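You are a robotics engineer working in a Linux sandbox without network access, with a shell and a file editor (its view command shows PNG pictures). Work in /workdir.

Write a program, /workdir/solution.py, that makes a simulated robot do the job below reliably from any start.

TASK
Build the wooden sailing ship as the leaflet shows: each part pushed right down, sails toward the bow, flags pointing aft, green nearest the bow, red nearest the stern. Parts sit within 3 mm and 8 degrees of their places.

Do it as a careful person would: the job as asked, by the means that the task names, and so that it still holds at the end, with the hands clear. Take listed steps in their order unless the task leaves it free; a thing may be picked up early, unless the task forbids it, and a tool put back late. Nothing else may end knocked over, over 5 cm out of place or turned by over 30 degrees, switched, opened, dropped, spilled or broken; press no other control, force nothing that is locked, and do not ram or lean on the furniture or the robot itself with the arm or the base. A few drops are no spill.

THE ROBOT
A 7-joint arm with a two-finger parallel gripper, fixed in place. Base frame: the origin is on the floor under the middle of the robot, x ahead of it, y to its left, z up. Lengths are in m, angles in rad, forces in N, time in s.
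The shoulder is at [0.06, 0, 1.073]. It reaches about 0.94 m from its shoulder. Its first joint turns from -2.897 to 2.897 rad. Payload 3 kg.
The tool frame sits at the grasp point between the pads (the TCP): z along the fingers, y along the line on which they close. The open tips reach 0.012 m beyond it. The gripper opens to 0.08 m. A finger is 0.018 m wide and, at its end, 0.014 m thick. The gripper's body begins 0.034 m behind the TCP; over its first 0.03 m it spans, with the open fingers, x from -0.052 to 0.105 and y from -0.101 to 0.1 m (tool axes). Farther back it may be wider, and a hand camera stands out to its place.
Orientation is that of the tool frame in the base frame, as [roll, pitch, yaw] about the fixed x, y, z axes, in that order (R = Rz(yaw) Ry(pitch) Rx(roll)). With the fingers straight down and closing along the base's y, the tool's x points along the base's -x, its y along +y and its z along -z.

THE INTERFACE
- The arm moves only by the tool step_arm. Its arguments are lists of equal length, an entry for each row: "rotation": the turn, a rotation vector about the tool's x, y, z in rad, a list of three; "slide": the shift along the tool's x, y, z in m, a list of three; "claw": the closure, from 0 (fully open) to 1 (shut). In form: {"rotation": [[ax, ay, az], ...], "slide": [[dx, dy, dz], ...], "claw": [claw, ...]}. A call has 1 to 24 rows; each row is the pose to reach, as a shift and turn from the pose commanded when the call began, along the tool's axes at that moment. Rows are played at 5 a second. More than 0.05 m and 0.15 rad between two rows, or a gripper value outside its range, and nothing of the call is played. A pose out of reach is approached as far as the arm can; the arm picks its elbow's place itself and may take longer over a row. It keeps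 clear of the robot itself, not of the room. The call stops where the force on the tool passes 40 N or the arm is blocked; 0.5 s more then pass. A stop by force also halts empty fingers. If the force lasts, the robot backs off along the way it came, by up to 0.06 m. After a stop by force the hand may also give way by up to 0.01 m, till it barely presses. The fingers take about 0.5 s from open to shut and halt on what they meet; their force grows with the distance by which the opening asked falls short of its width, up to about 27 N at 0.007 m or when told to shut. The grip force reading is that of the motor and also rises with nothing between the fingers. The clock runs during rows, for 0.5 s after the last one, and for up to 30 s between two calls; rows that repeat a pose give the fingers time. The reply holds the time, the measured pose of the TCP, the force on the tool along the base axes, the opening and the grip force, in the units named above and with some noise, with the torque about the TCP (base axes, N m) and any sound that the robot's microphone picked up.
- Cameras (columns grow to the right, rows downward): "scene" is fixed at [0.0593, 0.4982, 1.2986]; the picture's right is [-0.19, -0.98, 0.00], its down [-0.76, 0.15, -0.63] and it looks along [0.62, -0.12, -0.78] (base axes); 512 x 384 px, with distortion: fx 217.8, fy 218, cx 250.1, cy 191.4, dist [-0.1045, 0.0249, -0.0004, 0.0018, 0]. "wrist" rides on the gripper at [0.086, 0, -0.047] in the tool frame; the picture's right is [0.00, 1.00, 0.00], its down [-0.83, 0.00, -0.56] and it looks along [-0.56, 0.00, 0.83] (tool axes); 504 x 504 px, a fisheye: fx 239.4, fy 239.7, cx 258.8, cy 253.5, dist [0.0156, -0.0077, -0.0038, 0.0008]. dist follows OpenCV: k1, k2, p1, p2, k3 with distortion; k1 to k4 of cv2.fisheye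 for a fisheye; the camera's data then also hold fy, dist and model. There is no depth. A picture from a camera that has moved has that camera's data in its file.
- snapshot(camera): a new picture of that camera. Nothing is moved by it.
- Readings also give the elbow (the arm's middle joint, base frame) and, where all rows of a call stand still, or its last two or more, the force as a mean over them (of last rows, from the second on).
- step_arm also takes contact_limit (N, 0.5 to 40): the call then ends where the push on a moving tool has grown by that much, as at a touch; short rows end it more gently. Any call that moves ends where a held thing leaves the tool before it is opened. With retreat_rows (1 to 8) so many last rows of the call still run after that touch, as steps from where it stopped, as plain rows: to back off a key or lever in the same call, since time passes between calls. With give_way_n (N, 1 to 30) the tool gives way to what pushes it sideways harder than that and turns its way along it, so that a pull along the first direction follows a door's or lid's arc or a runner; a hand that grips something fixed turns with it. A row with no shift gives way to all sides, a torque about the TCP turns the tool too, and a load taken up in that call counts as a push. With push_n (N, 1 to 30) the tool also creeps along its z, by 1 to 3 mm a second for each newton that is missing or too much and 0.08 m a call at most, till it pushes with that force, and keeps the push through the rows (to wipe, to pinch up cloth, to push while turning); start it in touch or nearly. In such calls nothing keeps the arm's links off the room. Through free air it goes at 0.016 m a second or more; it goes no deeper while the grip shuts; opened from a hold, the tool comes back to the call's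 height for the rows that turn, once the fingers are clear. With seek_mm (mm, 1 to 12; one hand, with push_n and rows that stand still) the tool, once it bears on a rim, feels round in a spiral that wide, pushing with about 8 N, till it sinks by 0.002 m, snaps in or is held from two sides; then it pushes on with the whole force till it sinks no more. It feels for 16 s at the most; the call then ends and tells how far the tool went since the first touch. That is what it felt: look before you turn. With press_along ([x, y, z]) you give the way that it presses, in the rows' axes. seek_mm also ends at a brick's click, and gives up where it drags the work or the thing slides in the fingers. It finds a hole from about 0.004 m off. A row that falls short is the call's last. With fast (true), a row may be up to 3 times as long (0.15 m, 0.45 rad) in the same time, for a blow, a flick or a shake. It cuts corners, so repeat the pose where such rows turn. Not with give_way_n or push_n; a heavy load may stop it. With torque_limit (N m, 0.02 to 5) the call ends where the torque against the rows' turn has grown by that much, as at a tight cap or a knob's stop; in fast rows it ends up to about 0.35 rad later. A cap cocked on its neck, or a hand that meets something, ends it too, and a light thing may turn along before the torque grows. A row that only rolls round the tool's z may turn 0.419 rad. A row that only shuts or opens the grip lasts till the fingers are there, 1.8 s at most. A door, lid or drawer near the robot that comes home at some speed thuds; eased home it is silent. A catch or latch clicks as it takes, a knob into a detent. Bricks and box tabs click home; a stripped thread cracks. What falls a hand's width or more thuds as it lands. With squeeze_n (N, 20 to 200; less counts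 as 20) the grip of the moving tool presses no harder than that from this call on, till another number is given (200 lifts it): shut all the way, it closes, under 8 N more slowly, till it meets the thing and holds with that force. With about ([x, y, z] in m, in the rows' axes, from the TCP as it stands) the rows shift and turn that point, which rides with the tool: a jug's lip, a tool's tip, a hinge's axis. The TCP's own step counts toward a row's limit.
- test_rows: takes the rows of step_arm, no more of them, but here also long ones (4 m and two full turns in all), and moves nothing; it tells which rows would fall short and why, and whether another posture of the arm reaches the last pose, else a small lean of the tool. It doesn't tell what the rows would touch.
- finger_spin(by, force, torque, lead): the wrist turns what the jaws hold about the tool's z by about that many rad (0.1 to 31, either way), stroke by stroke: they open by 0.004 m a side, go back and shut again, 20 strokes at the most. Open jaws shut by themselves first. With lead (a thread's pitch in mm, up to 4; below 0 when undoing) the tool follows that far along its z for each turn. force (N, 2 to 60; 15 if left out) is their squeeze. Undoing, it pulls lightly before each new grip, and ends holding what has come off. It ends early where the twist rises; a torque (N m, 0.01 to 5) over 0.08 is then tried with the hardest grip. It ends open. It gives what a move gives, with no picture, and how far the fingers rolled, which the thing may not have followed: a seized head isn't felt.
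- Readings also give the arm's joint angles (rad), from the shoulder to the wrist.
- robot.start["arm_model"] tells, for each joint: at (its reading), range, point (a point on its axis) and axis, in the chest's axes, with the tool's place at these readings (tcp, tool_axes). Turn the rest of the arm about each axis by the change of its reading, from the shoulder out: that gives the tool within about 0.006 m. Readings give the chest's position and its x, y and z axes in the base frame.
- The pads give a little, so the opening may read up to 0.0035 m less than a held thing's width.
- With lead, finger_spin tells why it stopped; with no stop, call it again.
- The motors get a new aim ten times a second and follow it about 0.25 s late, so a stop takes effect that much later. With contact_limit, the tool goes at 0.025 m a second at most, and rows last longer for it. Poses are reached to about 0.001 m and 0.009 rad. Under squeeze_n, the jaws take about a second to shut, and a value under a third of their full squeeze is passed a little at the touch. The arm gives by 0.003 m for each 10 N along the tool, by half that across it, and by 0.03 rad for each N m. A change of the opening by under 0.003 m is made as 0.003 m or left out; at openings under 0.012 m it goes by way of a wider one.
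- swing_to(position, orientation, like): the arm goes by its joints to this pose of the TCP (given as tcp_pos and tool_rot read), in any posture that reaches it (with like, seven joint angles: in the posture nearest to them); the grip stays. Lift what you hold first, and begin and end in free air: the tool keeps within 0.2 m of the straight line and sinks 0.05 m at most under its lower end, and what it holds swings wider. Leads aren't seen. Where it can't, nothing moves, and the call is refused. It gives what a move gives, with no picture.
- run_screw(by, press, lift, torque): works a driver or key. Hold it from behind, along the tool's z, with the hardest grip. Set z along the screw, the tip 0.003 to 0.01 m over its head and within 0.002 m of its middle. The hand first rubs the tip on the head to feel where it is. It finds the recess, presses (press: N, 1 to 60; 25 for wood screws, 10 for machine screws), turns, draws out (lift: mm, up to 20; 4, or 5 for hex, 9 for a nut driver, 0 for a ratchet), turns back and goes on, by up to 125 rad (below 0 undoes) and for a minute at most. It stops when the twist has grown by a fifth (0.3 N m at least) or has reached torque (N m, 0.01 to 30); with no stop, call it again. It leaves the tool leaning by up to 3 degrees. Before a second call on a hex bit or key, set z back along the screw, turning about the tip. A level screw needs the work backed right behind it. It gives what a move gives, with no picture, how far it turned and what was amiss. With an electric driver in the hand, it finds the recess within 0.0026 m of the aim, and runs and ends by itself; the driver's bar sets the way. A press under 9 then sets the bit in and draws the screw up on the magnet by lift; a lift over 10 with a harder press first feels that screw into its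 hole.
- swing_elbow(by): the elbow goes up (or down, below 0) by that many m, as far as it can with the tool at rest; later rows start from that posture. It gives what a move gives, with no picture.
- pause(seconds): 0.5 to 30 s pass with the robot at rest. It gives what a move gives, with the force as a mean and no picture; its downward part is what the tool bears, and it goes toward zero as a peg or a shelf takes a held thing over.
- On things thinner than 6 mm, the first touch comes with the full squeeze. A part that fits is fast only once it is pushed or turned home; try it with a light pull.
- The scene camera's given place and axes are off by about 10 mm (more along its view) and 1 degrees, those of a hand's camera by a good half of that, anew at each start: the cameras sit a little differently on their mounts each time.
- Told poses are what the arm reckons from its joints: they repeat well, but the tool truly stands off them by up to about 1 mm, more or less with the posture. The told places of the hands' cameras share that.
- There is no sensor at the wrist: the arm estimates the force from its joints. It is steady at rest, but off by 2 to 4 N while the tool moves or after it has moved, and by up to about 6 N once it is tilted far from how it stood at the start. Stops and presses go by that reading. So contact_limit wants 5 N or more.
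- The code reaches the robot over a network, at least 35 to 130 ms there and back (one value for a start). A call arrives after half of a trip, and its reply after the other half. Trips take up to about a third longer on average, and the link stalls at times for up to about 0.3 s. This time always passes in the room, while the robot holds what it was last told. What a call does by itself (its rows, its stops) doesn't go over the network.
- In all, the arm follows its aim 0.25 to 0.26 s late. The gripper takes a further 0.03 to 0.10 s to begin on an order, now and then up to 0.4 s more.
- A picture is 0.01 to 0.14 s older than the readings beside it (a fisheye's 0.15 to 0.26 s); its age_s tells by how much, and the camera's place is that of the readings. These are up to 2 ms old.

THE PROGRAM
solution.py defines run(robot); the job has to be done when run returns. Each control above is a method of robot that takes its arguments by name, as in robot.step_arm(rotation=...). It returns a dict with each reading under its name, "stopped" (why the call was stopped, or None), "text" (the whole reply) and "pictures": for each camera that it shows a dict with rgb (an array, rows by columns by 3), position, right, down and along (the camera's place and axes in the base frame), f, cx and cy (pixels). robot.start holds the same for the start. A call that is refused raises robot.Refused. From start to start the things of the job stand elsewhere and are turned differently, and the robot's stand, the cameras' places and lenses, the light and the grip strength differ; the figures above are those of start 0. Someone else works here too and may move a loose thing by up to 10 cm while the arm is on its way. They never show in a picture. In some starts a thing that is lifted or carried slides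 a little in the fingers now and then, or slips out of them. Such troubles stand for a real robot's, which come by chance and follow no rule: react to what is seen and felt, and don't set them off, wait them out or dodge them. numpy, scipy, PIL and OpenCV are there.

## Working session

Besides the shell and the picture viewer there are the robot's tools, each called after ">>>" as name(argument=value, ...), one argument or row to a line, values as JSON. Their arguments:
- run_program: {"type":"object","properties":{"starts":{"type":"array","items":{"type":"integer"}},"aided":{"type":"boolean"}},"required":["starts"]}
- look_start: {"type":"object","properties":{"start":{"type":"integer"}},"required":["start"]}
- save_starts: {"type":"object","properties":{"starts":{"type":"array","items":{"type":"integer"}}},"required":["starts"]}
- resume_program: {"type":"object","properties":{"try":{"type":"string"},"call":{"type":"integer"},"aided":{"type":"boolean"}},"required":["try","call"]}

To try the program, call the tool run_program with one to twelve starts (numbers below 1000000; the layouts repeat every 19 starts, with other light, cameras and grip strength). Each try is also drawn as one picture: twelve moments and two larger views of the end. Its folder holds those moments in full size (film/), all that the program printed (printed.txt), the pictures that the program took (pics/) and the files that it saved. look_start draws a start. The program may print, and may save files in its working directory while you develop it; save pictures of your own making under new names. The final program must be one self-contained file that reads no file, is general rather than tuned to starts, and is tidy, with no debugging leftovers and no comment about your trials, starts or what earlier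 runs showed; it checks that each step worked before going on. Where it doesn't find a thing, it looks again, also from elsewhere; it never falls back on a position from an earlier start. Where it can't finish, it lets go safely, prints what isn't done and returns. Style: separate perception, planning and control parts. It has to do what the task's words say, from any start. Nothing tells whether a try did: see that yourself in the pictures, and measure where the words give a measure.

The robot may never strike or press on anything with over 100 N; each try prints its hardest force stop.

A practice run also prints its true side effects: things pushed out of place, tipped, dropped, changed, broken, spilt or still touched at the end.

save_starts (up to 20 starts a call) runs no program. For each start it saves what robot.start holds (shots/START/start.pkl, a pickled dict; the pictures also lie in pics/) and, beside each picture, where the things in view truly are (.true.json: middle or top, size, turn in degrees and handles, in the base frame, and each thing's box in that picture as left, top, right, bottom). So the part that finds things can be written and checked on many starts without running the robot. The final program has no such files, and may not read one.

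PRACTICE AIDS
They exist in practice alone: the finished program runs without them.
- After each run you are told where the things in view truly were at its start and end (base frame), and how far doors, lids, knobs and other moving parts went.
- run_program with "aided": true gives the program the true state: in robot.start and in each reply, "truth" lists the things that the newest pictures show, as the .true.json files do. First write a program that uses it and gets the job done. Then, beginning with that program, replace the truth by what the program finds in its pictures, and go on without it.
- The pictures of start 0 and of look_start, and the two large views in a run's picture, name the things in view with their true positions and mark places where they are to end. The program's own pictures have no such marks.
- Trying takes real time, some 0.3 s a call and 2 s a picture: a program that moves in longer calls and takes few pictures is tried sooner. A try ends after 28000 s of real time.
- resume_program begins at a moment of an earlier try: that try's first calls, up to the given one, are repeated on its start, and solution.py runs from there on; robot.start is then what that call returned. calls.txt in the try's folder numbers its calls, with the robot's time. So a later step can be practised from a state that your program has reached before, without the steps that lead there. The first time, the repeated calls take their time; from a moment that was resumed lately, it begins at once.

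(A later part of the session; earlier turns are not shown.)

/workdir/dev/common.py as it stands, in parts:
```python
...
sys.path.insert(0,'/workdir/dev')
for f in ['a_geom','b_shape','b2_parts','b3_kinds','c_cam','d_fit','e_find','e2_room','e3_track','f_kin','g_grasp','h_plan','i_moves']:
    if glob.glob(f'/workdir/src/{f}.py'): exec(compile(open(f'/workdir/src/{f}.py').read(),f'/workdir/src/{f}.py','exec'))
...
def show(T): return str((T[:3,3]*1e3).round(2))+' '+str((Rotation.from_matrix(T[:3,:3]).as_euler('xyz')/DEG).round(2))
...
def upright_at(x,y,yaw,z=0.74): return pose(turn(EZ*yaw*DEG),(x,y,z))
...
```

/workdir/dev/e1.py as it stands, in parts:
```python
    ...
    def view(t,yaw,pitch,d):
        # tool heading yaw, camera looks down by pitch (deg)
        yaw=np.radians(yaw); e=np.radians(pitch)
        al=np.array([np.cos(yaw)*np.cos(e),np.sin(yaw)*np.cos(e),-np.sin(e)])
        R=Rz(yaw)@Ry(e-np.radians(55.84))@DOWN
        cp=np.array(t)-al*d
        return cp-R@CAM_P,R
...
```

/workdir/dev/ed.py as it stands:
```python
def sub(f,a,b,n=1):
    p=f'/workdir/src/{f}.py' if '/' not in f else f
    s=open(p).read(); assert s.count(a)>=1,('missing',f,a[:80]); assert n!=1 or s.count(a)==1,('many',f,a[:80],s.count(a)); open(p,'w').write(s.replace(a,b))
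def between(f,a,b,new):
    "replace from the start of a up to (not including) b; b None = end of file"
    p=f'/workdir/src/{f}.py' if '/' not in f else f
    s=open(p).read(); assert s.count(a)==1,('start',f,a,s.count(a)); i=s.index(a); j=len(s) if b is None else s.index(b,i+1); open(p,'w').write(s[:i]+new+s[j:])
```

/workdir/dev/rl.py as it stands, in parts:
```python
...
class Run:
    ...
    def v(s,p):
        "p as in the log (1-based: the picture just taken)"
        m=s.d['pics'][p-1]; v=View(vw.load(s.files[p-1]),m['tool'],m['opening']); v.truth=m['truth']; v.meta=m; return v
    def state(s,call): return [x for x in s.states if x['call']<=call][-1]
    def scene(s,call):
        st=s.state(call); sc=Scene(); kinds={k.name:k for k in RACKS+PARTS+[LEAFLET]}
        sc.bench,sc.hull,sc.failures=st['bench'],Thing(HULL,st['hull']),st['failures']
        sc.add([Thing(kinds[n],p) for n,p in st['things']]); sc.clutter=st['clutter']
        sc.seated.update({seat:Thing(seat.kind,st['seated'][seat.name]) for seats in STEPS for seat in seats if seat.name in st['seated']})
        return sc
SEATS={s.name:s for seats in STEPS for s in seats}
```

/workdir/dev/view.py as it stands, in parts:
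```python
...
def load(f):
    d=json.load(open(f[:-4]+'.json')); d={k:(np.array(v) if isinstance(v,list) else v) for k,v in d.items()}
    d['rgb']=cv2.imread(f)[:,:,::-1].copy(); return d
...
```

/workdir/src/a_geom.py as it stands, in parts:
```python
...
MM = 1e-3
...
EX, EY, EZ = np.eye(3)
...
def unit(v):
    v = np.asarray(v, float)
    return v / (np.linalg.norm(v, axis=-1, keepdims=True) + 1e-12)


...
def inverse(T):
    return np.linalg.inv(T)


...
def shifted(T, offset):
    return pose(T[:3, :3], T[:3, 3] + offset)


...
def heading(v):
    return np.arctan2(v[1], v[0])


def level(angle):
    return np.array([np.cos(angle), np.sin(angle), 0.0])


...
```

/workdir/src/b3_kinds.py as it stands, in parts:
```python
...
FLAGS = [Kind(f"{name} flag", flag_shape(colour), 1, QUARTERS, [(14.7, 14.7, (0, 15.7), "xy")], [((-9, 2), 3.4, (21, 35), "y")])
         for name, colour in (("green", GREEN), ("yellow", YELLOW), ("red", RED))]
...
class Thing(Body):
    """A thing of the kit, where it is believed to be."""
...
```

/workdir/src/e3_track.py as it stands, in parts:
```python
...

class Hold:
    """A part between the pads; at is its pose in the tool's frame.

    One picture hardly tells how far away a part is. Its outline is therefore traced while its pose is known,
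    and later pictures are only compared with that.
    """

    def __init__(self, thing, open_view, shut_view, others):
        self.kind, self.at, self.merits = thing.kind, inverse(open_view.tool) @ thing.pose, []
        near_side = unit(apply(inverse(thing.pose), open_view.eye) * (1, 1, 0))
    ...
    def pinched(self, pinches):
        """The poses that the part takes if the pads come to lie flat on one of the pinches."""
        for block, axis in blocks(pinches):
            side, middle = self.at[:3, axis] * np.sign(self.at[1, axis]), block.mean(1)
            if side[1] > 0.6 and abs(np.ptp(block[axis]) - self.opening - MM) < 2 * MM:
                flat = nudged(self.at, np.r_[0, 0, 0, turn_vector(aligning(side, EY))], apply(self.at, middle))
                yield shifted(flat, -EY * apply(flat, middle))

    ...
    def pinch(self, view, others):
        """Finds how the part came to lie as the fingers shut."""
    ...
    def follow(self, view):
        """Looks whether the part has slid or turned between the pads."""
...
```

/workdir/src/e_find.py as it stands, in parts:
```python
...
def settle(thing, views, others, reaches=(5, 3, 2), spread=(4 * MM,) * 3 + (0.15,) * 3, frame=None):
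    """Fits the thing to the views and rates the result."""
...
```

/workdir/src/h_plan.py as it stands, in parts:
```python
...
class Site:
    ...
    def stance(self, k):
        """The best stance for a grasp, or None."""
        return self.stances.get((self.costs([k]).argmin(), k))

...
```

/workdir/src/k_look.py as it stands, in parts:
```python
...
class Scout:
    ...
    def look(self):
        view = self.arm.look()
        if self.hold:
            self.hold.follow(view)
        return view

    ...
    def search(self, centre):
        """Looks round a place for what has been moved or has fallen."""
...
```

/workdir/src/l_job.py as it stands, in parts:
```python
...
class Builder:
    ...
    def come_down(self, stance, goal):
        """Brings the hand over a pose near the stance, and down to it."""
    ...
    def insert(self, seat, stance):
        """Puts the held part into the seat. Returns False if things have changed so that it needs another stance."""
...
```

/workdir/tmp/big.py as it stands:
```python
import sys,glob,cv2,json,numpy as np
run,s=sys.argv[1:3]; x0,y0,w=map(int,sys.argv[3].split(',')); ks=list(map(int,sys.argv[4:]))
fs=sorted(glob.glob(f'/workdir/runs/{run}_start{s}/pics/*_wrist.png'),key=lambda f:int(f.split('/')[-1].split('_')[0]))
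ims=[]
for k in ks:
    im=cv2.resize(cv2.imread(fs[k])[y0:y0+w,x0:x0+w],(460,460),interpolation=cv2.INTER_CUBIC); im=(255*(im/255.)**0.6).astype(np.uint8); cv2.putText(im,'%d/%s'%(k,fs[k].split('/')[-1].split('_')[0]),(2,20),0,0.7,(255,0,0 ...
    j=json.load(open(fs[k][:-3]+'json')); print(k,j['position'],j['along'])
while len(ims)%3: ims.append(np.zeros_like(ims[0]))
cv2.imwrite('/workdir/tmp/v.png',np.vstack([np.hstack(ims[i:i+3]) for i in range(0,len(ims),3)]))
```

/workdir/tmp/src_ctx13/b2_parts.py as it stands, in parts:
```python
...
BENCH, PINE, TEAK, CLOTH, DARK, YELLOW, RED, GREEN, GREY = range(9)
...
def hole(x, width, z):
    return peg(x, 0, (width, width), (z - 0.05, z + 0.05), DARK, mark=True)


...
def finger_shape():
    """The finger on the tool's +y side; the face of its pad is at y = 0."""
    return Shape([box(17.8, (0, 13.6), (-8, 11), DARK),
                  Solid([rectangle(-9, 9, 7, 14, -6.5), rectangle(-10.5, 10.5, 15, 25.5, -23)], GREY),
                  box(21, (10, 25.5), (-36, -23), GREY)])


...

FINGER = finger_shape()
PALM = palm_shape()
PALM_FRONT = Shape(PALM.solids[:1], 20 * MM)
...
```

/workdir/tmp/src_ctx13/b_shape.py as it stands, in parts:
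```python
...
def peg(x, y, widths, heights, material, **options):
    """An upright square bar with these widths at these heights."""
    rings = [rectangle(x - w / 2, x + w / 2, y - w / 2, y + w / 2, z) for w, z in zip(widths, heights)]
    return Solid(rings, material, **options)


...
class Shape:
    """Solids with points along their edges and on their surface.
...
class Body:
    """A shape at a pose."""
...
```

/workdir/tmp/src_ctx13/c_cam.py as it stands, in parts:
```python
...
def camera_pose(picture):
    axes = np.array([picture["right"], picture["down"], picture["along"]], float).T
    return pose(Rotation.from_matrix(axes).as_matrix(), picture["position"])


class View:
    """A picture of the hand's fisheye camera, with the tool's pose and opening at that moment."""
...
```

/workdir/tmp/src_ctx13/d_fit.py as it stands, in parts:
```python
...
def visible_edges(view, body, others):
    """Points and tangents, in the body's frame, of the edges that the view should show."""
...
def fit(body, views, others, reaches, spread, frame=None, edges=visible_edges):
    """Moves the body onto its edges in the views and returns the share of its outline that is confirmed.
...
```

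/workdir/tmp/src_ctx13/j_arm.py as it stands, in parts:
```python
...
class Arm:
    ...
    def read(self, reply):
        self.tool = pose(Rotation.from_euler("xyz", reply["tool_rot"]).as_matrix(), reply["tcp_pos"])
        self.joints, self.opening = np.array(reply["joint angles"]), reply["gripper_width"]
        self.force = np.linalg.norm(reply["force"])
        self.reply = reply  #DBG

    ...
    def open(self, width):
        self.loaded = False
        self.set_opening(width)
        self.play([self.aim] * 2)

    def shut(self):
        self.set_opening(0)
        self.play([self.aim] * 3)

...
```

View /workdir/tmp/v.png

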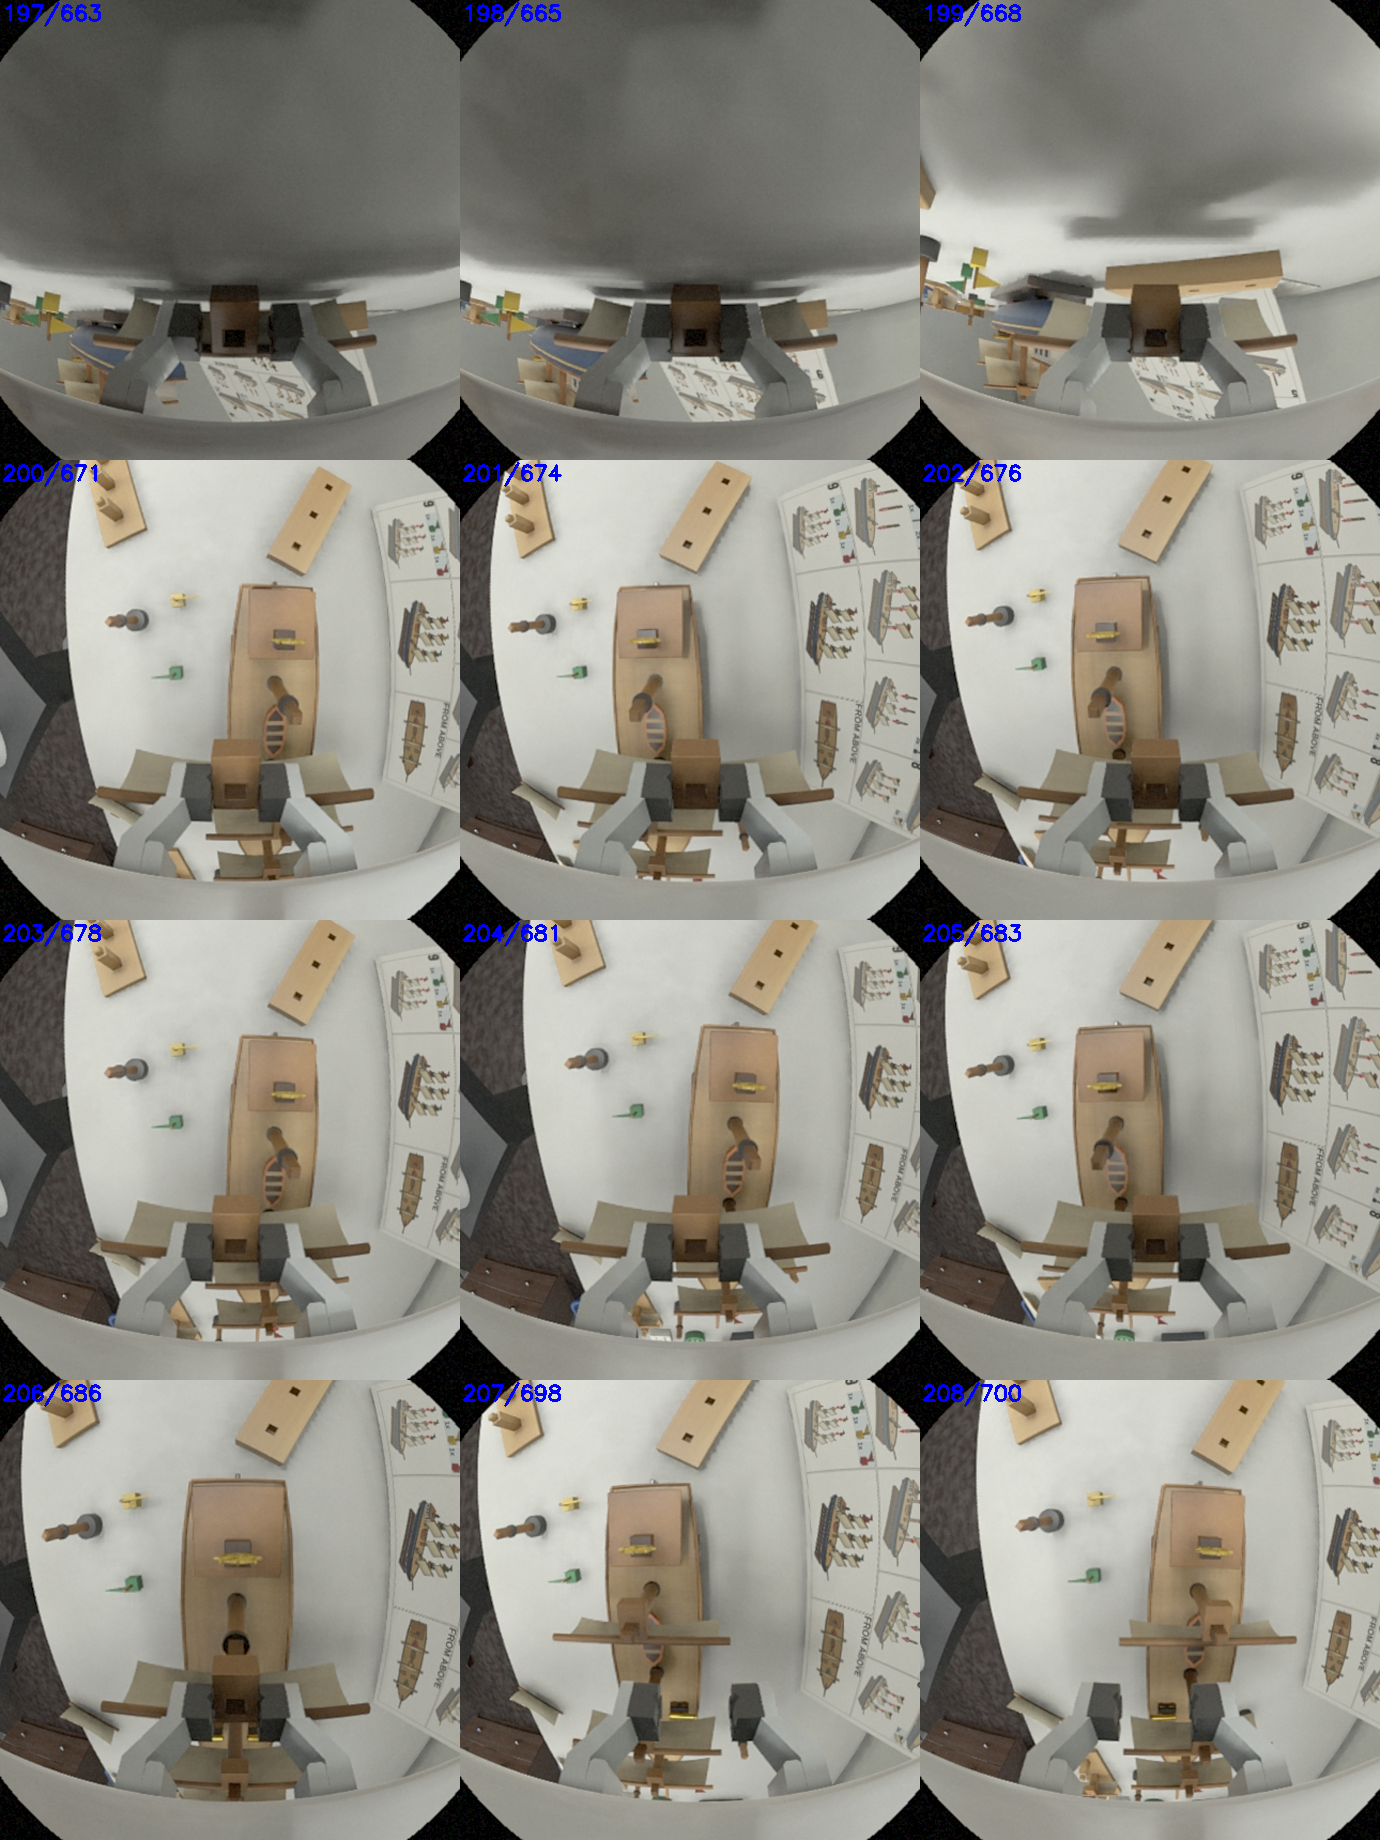

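```bash
cd /workdir && python - <<'EOF'
import glob,json,numpy as np
fs=sorted(glob.glob('runs/031_start224/pics/*_wrist.json'),key=lambda f:int(f.split('/')[-1].split('_')[0]))
for a,b in ((186,197),(256,268),(274,289),(316,342)):
  for k in range(a,b):
    j=json.load(open(fs[k])); R=np.array([j['right'],j['down'],j['along']]).T
    M=np.array([[0,1,0],[-.83,0,-.56],[-.56,0,.83]]).T; Rt=R@M.T; p=np.array(j['position'])-Rt@[.086,0,-.047]
    print(k,fs[k].split('/')[-1][:-11],(p*1e3).round(),'tilt %.0f'%np.degrees(np.arccos(min(1,-Rt[2,2]))),end='; ')
  print('\n')
EOF
```

```text
186 618 [ 76. 674. 846.] tilt 0; 187 621 [114. 685. 812.] tilt 0; 188 624 [115. 684. 777.] tilt 0; 189 626 [115. 685. 780.] tilt 0; 190 629 [115. 684. 817.] tilt 0; 191 631 [124. 635. 827.] tilt 38; 192 651 [184. 634. 833.] tilt 14; 193 653 [264. 635. 833.] tilt 14; 194 655 [124. 597. 857.] tilt 33; 195 657 [123. 677. 858.] tilt 33; 196 660 [125. 637. 787.] tilt 33; 

256 857 [372. 135. 844.] tilt 9; 257 860 [364. 175. 809.] tilt 9; 258 864 [364. 175. 775.] tilt 9; 259 866 [364. 175. 776.] tilt 9; 260 869 [364. 175. 814.] tilt 9; 261 871 [180. 634. 824.] tilt 38; 262 890 [ 39. 633. 850.] tilt 15; 263 892 [118. 630. 833.] tilt 15; 264 894 [170. 599. 861.] tilt 25; 265 896 [168. 679. 860.] tilt 25; 266 899 [169. 640. 790.] tilt 24; 267 902 [156. 640. 764.] tilt 25; 

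274 928 [ 464.  456. 1062.] tilt 18; 275 930 [501.  44. 831.] tilt 12; 276 934 [562.  -8. 839.] tilt 12; 277 939 [532.  19. 796.] tilt 13; 278 942 [533.  19. 760.] tilt 13; 279 945 [533.  19. 761.] tilt 13; 280 948 [533.  18. 801.] tilt 13; 281 951 [176. 632. 798.] tilt 10; 282 959 [216. 631. 832.] tilt 10; 283 961 [137. 631. 833.] tilt 10; 284 963 [137. 632. 863.] tilt 25; 285 965 [217. 631. 863.] tilt 25; 286 968 [177. 633. 790.] tilt 25; 287 971 [176. 620. 764.] tilt 25; 288 973 [176. 620. 764.] tilt 25; 

316 1072 [ 339.  466. 1052.] tilt 0; 317 1074 [258. 436. 826.] tilt 18; 318 1076 [318. 383. 855.] tilt 18; 319 1079 [289. 409. 792.] tilt 18; 320 1082 [288. 409. 758.] tilt 18; 321 1084 [288. 409. 758.] tilt 18; 322 1087 [288. 409. 797.] tilt 18; 323 1090 [199. 418. 805.] tilt 15; 324 1099 [179. 383. 825.] tilt 15; 325 1101 [218. 452. 921.] tilt 15; 326 1104 [216. 454. 827.] tilt 0; 327 1106 [178. 384. 824.] tilt 0; 328 1109 [197. 420. 792.] tilt 0; 329 1112 [198. 418. 756.] tilt 0; 330 1114 [198. 418. 756.] tilt 0; 331 1117 [198. 419. 796.] tilt 0; 332 1120 [202. 419. 789.] tilt 0; 333 1126 [199. 419. 791.] tilt 0; 334 1131 [199. 419. 791.] tilt 0; 335 1133 [198. 419. 795.] tilt 5; 336 1142 [175. 451. 840.] tilt 4; 337 1144 [215. 382. 840.] tilt 4; 338 1146 [220. 385. 826.] tilt 0; 339 1148 [180. 454. 826.] tilt 0; 340 1151 [200. 419. 791.] tilt 0; 341 1154 [200. 420. 757.] tilt 0; 
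```

```bash
cd /workdir && python tmp/big.py 031 224 110,130,300 328 329 330 331 332 333 334 335 336
```

```text
328 [0.1223, 0.4624, 0.8381] [0.4928, -0.2785, -0.8244]
329 [0.1223, 0.4596, 0.8034] [0.4907, -0.2707, -0.8283]
330 [0.1223, 0.4596, 0.8034] [0.4907, -0.2707, -0.8282]
331 [0.1224, 0.46, 0.8433] [0.4909, -0.2711, -0.828]
332 [0.2764, 0.4613, 0.8362] [-0.4833, -0.2766, -0.8306]
333 [0.1129, 0.4188, 0.8374] [0.563, -0.0021, -0.8264]
334 [0.1238, 0.3761, 0.8378] [0.4866, 0.2763, -0.8287]
335 [0.1198, 0.3741, 0.8334] [0.5488, 0.318, -0.7731]
336 [0.0974, 0.4056, 0.8795] [0.5436, 0.3173, -0.7771]
```

View /workdir/tmp/v.png

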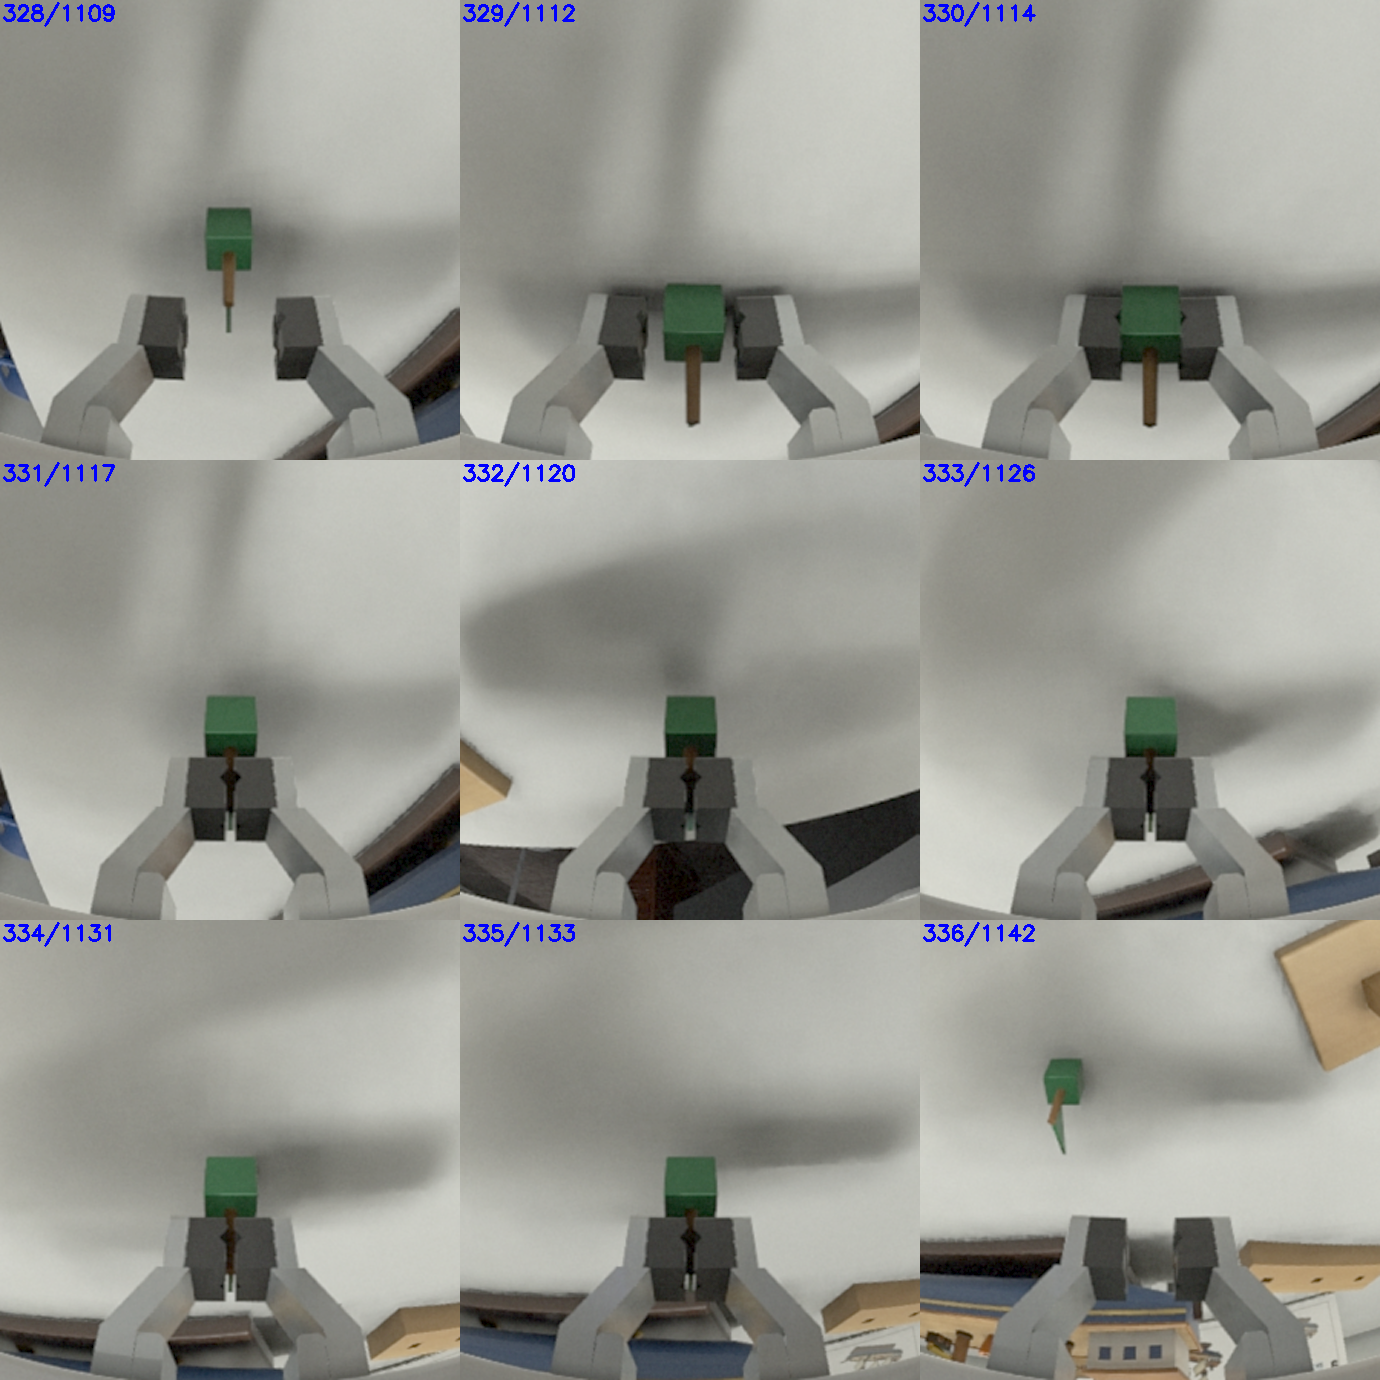

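```bash
cd /workdir && cat dev/m_drop.py | head -40; sed -n '/^class Hold/,$p' src/e3_track.py | grep -n "DBG" ; python - <<'EOF'
import sys; sys.path.insert(0,'dev')
from ed import sub, between
sub('b2_parts','''FINGER = finger_shape()
''','''MAST_HOLE = Shape([peg(0, 0, (8.2, 8.2), (14.9, 15), DARK)], MM)
FINGER = finger_shape()
''')
sub('e3_track','''class Hold:
''','''def foot_edges(view, body, others):
    points, tangents = visible_edges(view, body, others)
    return points[points[:, 2] < 30 * MM], tangents[points[:, 2] < 30 * MM]


def mast_correction(view, held, seated):
    """The level shift that a mast needs beyond what is believed, going by its foot and its hole in one picture.

    held and seated are its believed poses, now and in the hole.
    """
    foot, mouth, spread = Body(held.shape, held.pose), Body(MAST_HOLE, seated), (2 * MM,) * 2 + (1e-6,) * 4
    supports = fit(foot, [view], [], (4, 3, 2), spread, edges=foot_edges), fit(mouth, [view], [foot], (4, 3, 2), spread)
    log("  hole %.2f %.2f" % supports, *[(np.array([[level(heading(view.tool[:3, 1]) - np.pi / 2)], [level(heading(view.tool[:3, 1]))]]) @ d[:3, 3] / MM).ravel().round(1) for d in (mouth.pose - seated, foot.pose - held.pose)])  #DBG
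    return ((mouth.pose - seated) - (foot.pose - held.pose))[:3, 3] * (min(supports) > 0.4)


class Hold:
''')
EOF
grep -n "DBG" src/e3_track.py | cut -c1-150; sed -n '/def pinch(self/,/self.trace(view)/p' src/e3_track.py; cat dev/common.py
```

```text
DROP_RNG = np.random.default_rng(os.getpid())
DROPPED = collections.Counter()
DROP_PLAN = {BOAT: 0.5, SHORT_MAST: 0.35, LONG_MAST: 0.5, TOPMAST: 0.35}
STEPS[:] = [[STEPS[1][0]], STEPS[3], STEPS[4], STEPS[5]]
plain_take = Builder.take


def dropping_take(self, thing, stance, views):
    plain_take(self, thing, stance, views)
    if thing.pose[2, 2] > 0.98 and DROPPED[thing.kind] < 1 + (thing.kind is TOPMAST) and DROP_RNG.random() < DROP_PLAN.get(thing.kind, 0):
        DROPPED[thing.kind] += 1
        arm = self.arm
        goal = arm.tool.copy()
        share = DROP_RNG.uniform(0.0, 0.4)
        goal[:2, 3] += share * (self.scene.hull.middle - goal[:3, 3])[:2]
        goal[2, 3] += DROP_RNG.uniform(0.0, 0.04)
        goal[:3, :3] = turn(DROP_RNG.normal(0, 0.15, 3) * (1, 1, 0)) @ goal[:3, :3]
        self.scout.travel(goal)
        log("DROP", thing.kind.name, show(arm.tool))
        arm.open(0.05)
        arm.play([arm.aim] * 3)
        raise Trouble("dropped for practice")


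Builder.take = dropping_take
64:        if best > 2: log("  swung %.2f %.2f" % (likeness[0], likeness[best]), show(poses[best] @ inverse(at)), off_truth(Thing(self.kind, view.tool @ poses[best])))  #DBG
77:        log("  pinch %.2f open %.1f" % (best.merit, self.opening / MM), len(seen), show(inverse(view.tool) @ best.pose @ inverse(self.at)))  #DBG
95:            log("  SLID %.2f %.2f" % (stayed.merit, slid.merit), show(inverse(view.tool) @ slid.pose @ inverse(self.at)), off_truth(slid))  #DBG
49:    log("  hole %.2f %.2f" % supports, *[(np.array([[level(heading(view.tool[:3, 1]) - np.pi / 2)], [level(heading(view.tool[:3, 1]))]]) @ d[:3, 3]
116:        if best > 2: log("  swung %.2f %.2f" % (likeness[0], likeness[best]), show(poses[best] @ inverse(at)), off_truth(Thing(self.kind, view.too
129:        log("  pinch %.2f open %.1f" % (best.merit, self.opening / MM), len(seen), show(inverse(view.tool) @ best.pose @ inverse(self.at)))  #DBG
147:            log("  SLID %.2f %.2f" % (stayed.merit, slid.merit), show(inverse(view.tool) @ slid.pose @ inverse(self.at)), off_truth(slid))  #DBG
    def pinch(self, view, others):
        """Finds how the part came to lie as the fingers shut."""
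        self.opening = view.opening
        flat = list(self.pinched(self.kind.pinches))
        seen = [self.tracked(self.swung(at, view), view, (0.7 * MM, 0.5 * MM, 0.7 * MM, 0.003, 0.02, 0.003), np.eye(4))
                for at in flat if gap(at, self.at)[1] < 8 * DEG]
        if not seen or seen[0].merit < 0.45:
            seen = [settle(Thing(self.kind, view.tool @ at), [view], others, spread=(MM, MM, MM, 0.05, 0.05, 0.1), frame=view.tool)
                    for at in (*flat, *self.pinched(self.kind.ends), self.at)]
        best = max(seen, key=lambda thing: thing.merit)
        log("  pinch %.2f open %.1f" % (best.merit, self.opening / MM), len(seen), show(inverse(view.tool) @ best.pose @ inverse(self.at)))  #DBG
        self.at, self.sure = inverse(view.tool) @ best.pose, best.merit > 0.45
        self.trace(view)
import pickle,glob,sys,time,json
sys.path.insert(0,'/workdir/dev')
for f in ['a_geom','b_shape','b2_parts','b3_kinds','c_cam','d_fit','e_find','e2_room','e3_track','f_kin','g_grasp','h_plan','i_moves']:
    if glob.glob(f'/workdir/src/{f}.py'): exec(compile(open(f'/workdir/src/{f}.py').read(),f'/workdir/src/{f}.py','exec'))
import view as vw
CAM=pose(Rotation.from_matrix(np.array([[0,1,0],[-0.8275,0,-0.5615],[-0.5615,0,0.8275]]).T).as_matrix(),(0.086,0,-0.047))
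def loadv(run,start):
    d=pickle.load(open(f'/workdir/runs/{run:03d}_start{start}/views.pkl','rb')); out=[]
    for x in d['views']:
        v=View(x['pic'],x['tool'],x['opening']); v.tag=x['tag']; v.truth=x.get('truth'); v.joints=x['joints']; out.append(v)
    return out
def loadp(run):
    out=[]
    for p in vw.pics(run)[1:]:
        v=View(p,None,0.08); v.tool=v.told@inverse(CAM); out.append(v)
    return out
def truths(V):
    seen={}
    for v in V:
        for t in v.truth or []: seen[(t['name'],tuple(t['centre']))]=t
    return list(seen.values())
def ortho(v,T,w,h,res):
    a,b=np.meshgrid((np.arange(int(w/res))+.5)*res-w/2,h/2-(np.arange(int(h/res))+.5)*res)
    uv=v.project(apply(T,np.stack([a,b,0*a],-1))).astype(np.float32)
    return cv2.remap(v.rgb,uv,None,cv2.INTER_CUBIC)
def crop(v,c,size,n,pts=(),up=EZ):
    """pinhole crop looking at c; pts: list of (points,color)"""
    e=v.camera[:3,3]; a=unit(c-e); r=unit(np.cross(a,up if abs(a@up)<0.995 else v.camera[:3,1])); u=np.cross(r,a)
    im=vw.bright(ortho(v,pose(np.array([r,u,-a]).T,c),size,size,size/n*0.9999)).copy(); D=np.linalg.norm(c-e)
    for P,col in pts:
        Q=P-e; k=D/(Q@a)*n/size
        for x,y in zip(Q@r*k+n/2-.5,-(Q@u)*k+n/2-.5):
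            if abs(x)<1e4 and abs(y)<1e4: cv2.circle(im,(int(x*16),int(y*16)),12,col,-1,cv2.LINE_AA,4)
    return im
def overlay(v,bodies,c,size,n,col=(0,0,255)):
    return crop(v,c,size,n,[(apply(b.pose,visible_edges(v,b,bodies)[0]),col) for b in bodies])
def shape_fit(make,par,free,items,reaches=(4,3,2,2,1.5),mount=False,spread=None,lam=1.0):
    """items: list of [pose, views, others]; refines par[free] and poses"""
    for reach in reaches:
        sh=make(par); D=[]
        for k in free:
            p2=dict(par); p2[k]+=1e-3; s2=make(p2)
            D.append((s2.edge_points-sh.edge_points)/1e-3 if s2.edge_points.shape==sh.edge_points.shape else 0*sh.edge_points)
        D=np.array(D).reshape(len(free),-1,3) if free else np.zeros((0,len(sh.edge_points),3)); tree=cKDTree(sh.edge_points); n=len(free)+6*len(items)+6
        sp=spread if spread is not None else [.01]*3+[.2]*3
        A=np.diag([lam]*len(free)+list(1/np.square(sp))*len(items)+([1e4]*3+[1e3]*3 if mount else [1e16]*6)); b=np.zeros(n); st=[0,0,0]
        bodies=[Body(sh,it[0]) for it in items]
        for i,(B,it) in enumerate(zip(bodies,items)):
            for v in it[1]:
                m=EdgeMatch(v,B,it[2],reach)
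                if not len(m.points): continue
                w,g,o,wt=m.terms(reach*0.6); idx=tree.query(m.points)[1]
                J=np.zeros((len(w),n)); J[:,:len(free)]=np.einsum('knc,nc->nk',D[:,idx],g@B.pose[:3,:3])
                J[:,len(free)+6*i:len(free)+6*i+6]=twist_jacobian(w,g,B.middle); cam=v.camera
                J[:,-6:]=-twist_jacobian(apply(inverse(cam),w),g@cam[:3,:3],0)
                A+=(J.T*wt)@J; b+=(J.T*wt)@o; st[0]+=(wt*o*o).sum(); st[1]+=wt.sum(); st[2]+=m.weight.sum()
        x=np.linalg.solve(A,b)
        for k,d in zip(free,x): par[k]+=d
        for i,(B,it) in enumerate(zip(bodies,items)): it[0]=nudged(B.pose,x[len(free)+6*i:len(free)+6*i+6],B.middle)
        View.mount_error=View.mount_error@pose(turn(x[-3:]),x[-6:-3])
    sd=np.sqrt(np.diag(np.linalg.inv(A)))
    print('rms %.2f support %.2f'%(np.sqrt(st[0]/st[1]),st[1]/st[2]),' '.join('%s=%.2f(%.2f)'%(k,par[k],s) for k,s in zip(free,sd)))
def show(T): return str((T[:3,3]*1e3).round(2))+' '+str((Rotation.from_matrix(T[:3,:3]).as_euler('xyz')/DEG).round(2))
def tagged(V,t): return [v for v in V if v.tag==t]
def grid(im,T0,res,step=0.01,w=None):
    h,w=im.shape[:2]; im=im.copy()
    for k in range(-60,61):
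        x=int(w/2+(k*step-T0[0])/res); y=int(h/2-(k*step-T0[1])/res)
        if 0<=x<w: cv2.line(im,(x,0),(x,h),(0,0,255) if k else (255,0,0),1); cv2.putText(im,str(int(round(k*step*1000))),(x+2,10),0,0.35,(0,0,0))
        if 0<=y<h: cv2.line(im,(0,y),(w,y),(0,0,255) if k else (255,0,0),1); cv2.putText(im,str(int(round(k*step*1000))),(2,y-2),0,0.35,(0,0,0))
    return im
def og(v,T,c,w,h,res,step=0.01):
    im=vw.bright(ortho(v,T@pose(None,(*c,0)),w,h,res)); return cv2.addWeighted(im,0.75,grid(im,c,res,step),0.25,0)
def upright_at(x,y,yaw,z=0.74): return pose(turn(EZ*yaw*DEG),(x,y,z))
XZ=pose(np.array([EX,EZ,-EY]).T); YZ=pose(np.array([EY,EZ,EX]).T)
```

```bash
cd /workdir && python - <<'EOF'
import sys; sys.path.insert(0,'dev')
from ed import sub, between
sub('e3_track','''    def pinch(self, view, others):
        """Finds how the part came to lie as the fingers shut."""''','''    def pinch(self, view, others=(), slides=(0,)):
        """Finds how the part came to lie as the fingers shut; it may have slid down by so many mm."""''')
sub('e3_track','''            seen = [settle(Thing(self.kind, view.tool @ at), [view], others, spread=(MM, MM, MM, 0.05, 0.05, 0.1), frame=view.tool)
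                    for at in (*flat, *self.pinched(self.kind.ends), self.at)]
''','''            starts = [shifted(view.tool @ at, -slide * MM * EZ)
                      for at in (*flat, *self.pinched(self.kind.ends), self.at) for slide in slides]
            seen = [settle(Thing(self.kind, at), [view], others, spread=(MM, MM, MM, 0.05, 0.05, 0.1), frame=view.tool)
                    for at in starts]
''')
sub('e3_track','''        down = unit(-view.tool[2, :3] * (1, 0, 1))
''','''        if abs(view.opening - self.opening) > MM:
            self.pinch(view, slides=range(0, 25, 3))
        down = unit(-view.tool[2, :3] * (1, 0, 1))
''')
sub('l_job','''        view = arm.look()
        if abs(arm.opening - scout.hold.opening) > MM:
            scout.hold.pinch(view, scene.things)
        scout.hold.follow(view)
''','''        scout.look()
''')
sub('l_job','''            self.come_down(stance, shifted(stance.tool, 0.015 * EZ))
''','''            self.come_down(stance, shifted(stance.tool, (0.015 if hold.sure else self.ABOVE) * EZ))
''')
EOF
cat > tmp/t_hole.py <<'EOF'
import sys; sys.path.insert(0,'/workdir/dev')
from rl import *
import common,re
np.set_printoptions(precision=1,suppress=True,linewidth=200)
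out=[]
common.log=lambda *a: out.append(a); common.off_truth=lambda t:''
if sys.argv[1]=='flag':
    r=Run(32,224); fs=sorted(glob.glob('/workdir/runs/031_start224/pics/*_wrist.png'),key=lambda f:int(f.split('/')[-1].split('_')[0]))
    def V(k,o): p=vw.load(fs[k]); return View(p,camera_pose(p)@inverse(r.states[0]['mount']),o)
    vs=[V(326,.08),V(327,.08),V(328,.0237),V(329,.0237)]
    best=max((settle(Thing(FLAGS[0],upright_at(.198,.418,y)),vs,[]) for y in range(0,360,15)),key=lambda t:t.merit); print(best.merit,show(best.pose))
    h=Hold(best,vs[-1],V(330,.0143),[]); print(show(h.at),h.sure)
    for k in range(331,336):
        t=time.time(); h.follow(V(k,.0028)); print(k,show(h.at),h.sure,h.square,h.merits[-1],time.time()-t)
    print(out); sys.exit()
for run in sys.argv[1:]:
  for d in sorted(glob.glob(f'/workdir/runs/{int(run):03d}_start*')):
    r=Run(int(run),int(d.split('start')[1])); L=open(d+'/log.txt').read().split('\n'); n=0
    for i,l in enumerate(L):
        if 'MOVE' in l: m=re.search(r'-> (.*?) +(direct)? *\d+\.\d w',l); name=m[1]; n=0; c0=int(l.split()[1][1:]); tilt=l.split()[-1]
        if 'press 6' in l and ' mast' in name:
            n+=1; p=int(l.split()[2][1:]); v=r.v(p); seat=SEATS[name]; hull=r.state(c0)['hull']; at=hull@seat.poses[0]
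            if n>1: continue
            out.clear(); corr=mast_correction(v,Thing(seat.kind,shifted(at,(0.024 if n==1 else 0.027)*EZ)),at)
            print(d[-12:],p,name[:5],name[-6:],'tilt',tilt,*out[0],'short',l.split('short')[1].split()[0])
EOF
OMP_NUM_THREADS=1 python tmp/t_hole.py flag; OMP_NUM_THREADS=1 python tmp/t_hole.py 30 32 28
```

```text
0.8071642467024509 [197.3 419.2 740.3] [ -0.3  -0.1 151. ]
[ 0.4 -0.9 14.9] [179.9   0.3  -0. ] True
331 [ 0.4 -0.8 35. ] [179.7   0.5  -0.6] True False 0.9435773933444246 0.2942037582397461
332 [ 0.4 -0.8 35. ] [179.7   0.5  -0.6] True False 0.8730286339758284 0.024465084075927734
333 [ 0.4 -0.8 35. ] [179.7   0.5  -0.6] True False 0.8845892758398667 0.024080991744995117
334 [ 0.4 -0.8 35. ] [179.7   0.5  -0.6] True False 0.8349443611574477 0.02400684356689453
335 [ 0.4 -0.8 35. ] [179.7   0.5  -0.6] True False 0.913097068882872 0.023882389068603516
[('  pinch 0.90 open 14.3', 1, '[-0.2 -0.8 -0.4] [ 0.3  0.4 -0.3]'), ('  pinch 0.83 open 2.8', 18, '[-0.   0.1 20.2] [-0.2  0.1 -0.6]')]
030_start107 123 short he bow tilt 9   hole 0.63 0.76 [1.4 0.4] [-0.9  0.6] short -0.8
030_start107 134 long  middle tilt 18   hole 0.56 0.73 [ 1.  -0.3] [ 0.  -0.7] short 14.8
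030_start107 146 short  stern tilt 9   hole 0.57 0.78 [ 1. -0.] [-0.1 -1.1] short 12.7
030_start129 117 short he bow tilt 0   hole 0.68 0.82 [ 0.2 -0.2] [ 0.3 -1.2] short -0.8
030_start129 128 long  middle tilt 0   hole 0.62 0.76 [0.3 0.2] [-0.3  0.1] short -1.1
030_start129 139 short  stern tilt 0   hole 0.54 0.81 [1.3 0.2] [ 0.3 -0.6] short -1.1
030_start181 122 short he bow tilt 9   hole 0.67 0.79 [0.3 0.3] [-0.4 -0.2] short -0.9
030_start181 133 long  middle tilt 18   hole 0.57 0.72 [-0.6 -0.5] [-1.1 -0.7] short 15.3
030_start181 145 short  stern tilt 9   hole 0.56 0.76 [ 0.9 -0.3] [0.6 0.1] short 0.3
030_start217 134 short he bow tilt 0   hole 0.69 0.79 [0.4 0.4] [-0.3  1.3] short 12.8
030_start217 145 long  middle tilt 0   hole 0.63 0.75 [ 0.7 -0. ] [-0.7  0.9] short 13.1
030_start217 156 short  stern tilt 0   hole 0.56 0.79 [1.4 0.1] [0.6 0.1] short -0.1
030_start218 104 short he bow tilt 0   hole 0.72 0.80 [ 0.5 -0.3] [ 1.4 -1. ] short -0.2
030_start218 115 long  middle tilt 18   hole 0.56 0.81 [-0.2 -0.5] [-0. -2.] short -0.3
030_start218 126 short  stern tilt 9   hole 0.60 0.69 [ 1.7 -1. ] [ 0.4 -2.8] short -0.3
030_start219 99 short he bow tilt 9   hole 0.66 0.81 [-0.2  0.5] [0.8 0.2] short -0.0
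030_start219 110 long  middle tilt 18   hole 0.71 0.74 [0.  0.1] [-1.  -1.8] short -0.2
030_start219 121 short  stern tilt 9   hole 0.43 0.75 [1.5 0.1] [0.5 0.4] short -0.6
030_start220 116 short he bow tilt 0   hole 0.69 0.80 [-0.8  0.3] [-0.1 -1.1] short -1.5
030_start220 127 long  middle tilt 0   hole 0.61 0.76 [ 1.  -0.3] [0.9 0. ] short -0.3
030_start220 138 short  stern tilt 0   hole 0.59 0.80 [ 0.6 -0.1] [2.1 0.8] short 0.2
030_start221 150 short he bow tilt 9   hole 0.63 0.78 [-0.3 -0.7] [ 0.2 -1.9] short -1.5
030_start221 161 long  middle tilt 18   hole 0.59 0.80 [0.3 0.2] [-1.4 -0.6] short 12.4
030_start221 181 short  stern tilt 9   hole 0.59 0.77 [-1.1 -0.1] [-1.1 -0.5] short 0.8
030_start222 102 short he bow tilt 0   hole 0.62 0.81 [-0.4  0.3] [-0.1  1. ] short -1.4
030_start222 113 long  middle tilt 0   hole 0.63 0.76 [1.2 0.7] [0.2 1.1] short -0.4
030_start222 124 short  stern tilt 0   hole 0.41 0.76 [ 2.7 -0.5] [ 0.5 -0.2] short -0.5
032_start224 134 short he bow tilt 0   hole 0.70 0.81 [ 0.3 -0.6] [0.5 1. ] short 13.0
032_start224 161 long  middle tilt 0   hole 0.69 0.76 [0.4 0.3] [0.2 0.6] short -1.1
032_start224 172 short he bow tilt 0   hole 0.72 0.79 [ 0.9 -0.2] [0.8 0.2] short -0.3
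032_start228 113 short he bow tilt 0   hole 0.68 0.81 [0.6 0.8] [1.3 0.2] short -1.4
032_start228 124 long  middle tilt 18   hole 0.61 0.82 [ 1.2 -0.6] [ 1.7 -1.9] short -1.1
032_start228 135 short  stern tilt 9   hole 0.57 0.83 [-0.6  0.7] [ 0.8 -0.4] short -1.4
028_start190 246 short he bow tilt 18   hole 0.45 0.76 [-0.4  0.1] [-0.7 -0.3] short 15.3
028_start190 304 short he bow tilt 45   hole 0.60 0.81 [ 0.7 -0.3] [-1.9 -0.1] short 13.7
028_start190 335 short he bow tilt 45   hole 0.52 0.88 [2.3 0.8] [1.4 1.8] short -0.9
028_start194 264 short he bow tilt 18   hole 0.57 0.85 [-0.3  0.4] [ 0.6 -0.6] short -0.3
028_start194 314 short  stern tilt 45   hole 0.62 0.51 [-0.8 -0.7] [ 0.9 -1.3] short -0.9
028_start203 232 short he bow tilt 0   hole 0.69 0.78 [ 0.1 -1.1] [ 0.5 -1.6] short 0.1
028_start203 343 short  stern tilt 0   hole 0.58 0.78 [-0.6  0.5] [-0.7  0.5] short -0.3
028_start203 363 long  middle tilt 45   hole 0.50 0.83 [ 2.3 -1.4] [-0.5 -1.7] short 12.1
028_start203 385 long  middle tilt 44   hole 0.59 0.83 [ 1.5 -0.3] [-0.4 -2.1] short 13.1
028_start203 405 long  middle tilt 45   hole 0.61 0.83 [ 2.  -0.7] [ 0.1 -0.7] short 13.2
028_start203 439 long  middle tilt 45   hole 0.57 0.87 [ 1.2 -1.4] [ 0.8 -2.7] short 13.1
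028_start203 481 long  middle tilt 45   hole 0.54 0.85 [ 1.  -1.1] [-0.2 -2. ] short 12.7
```

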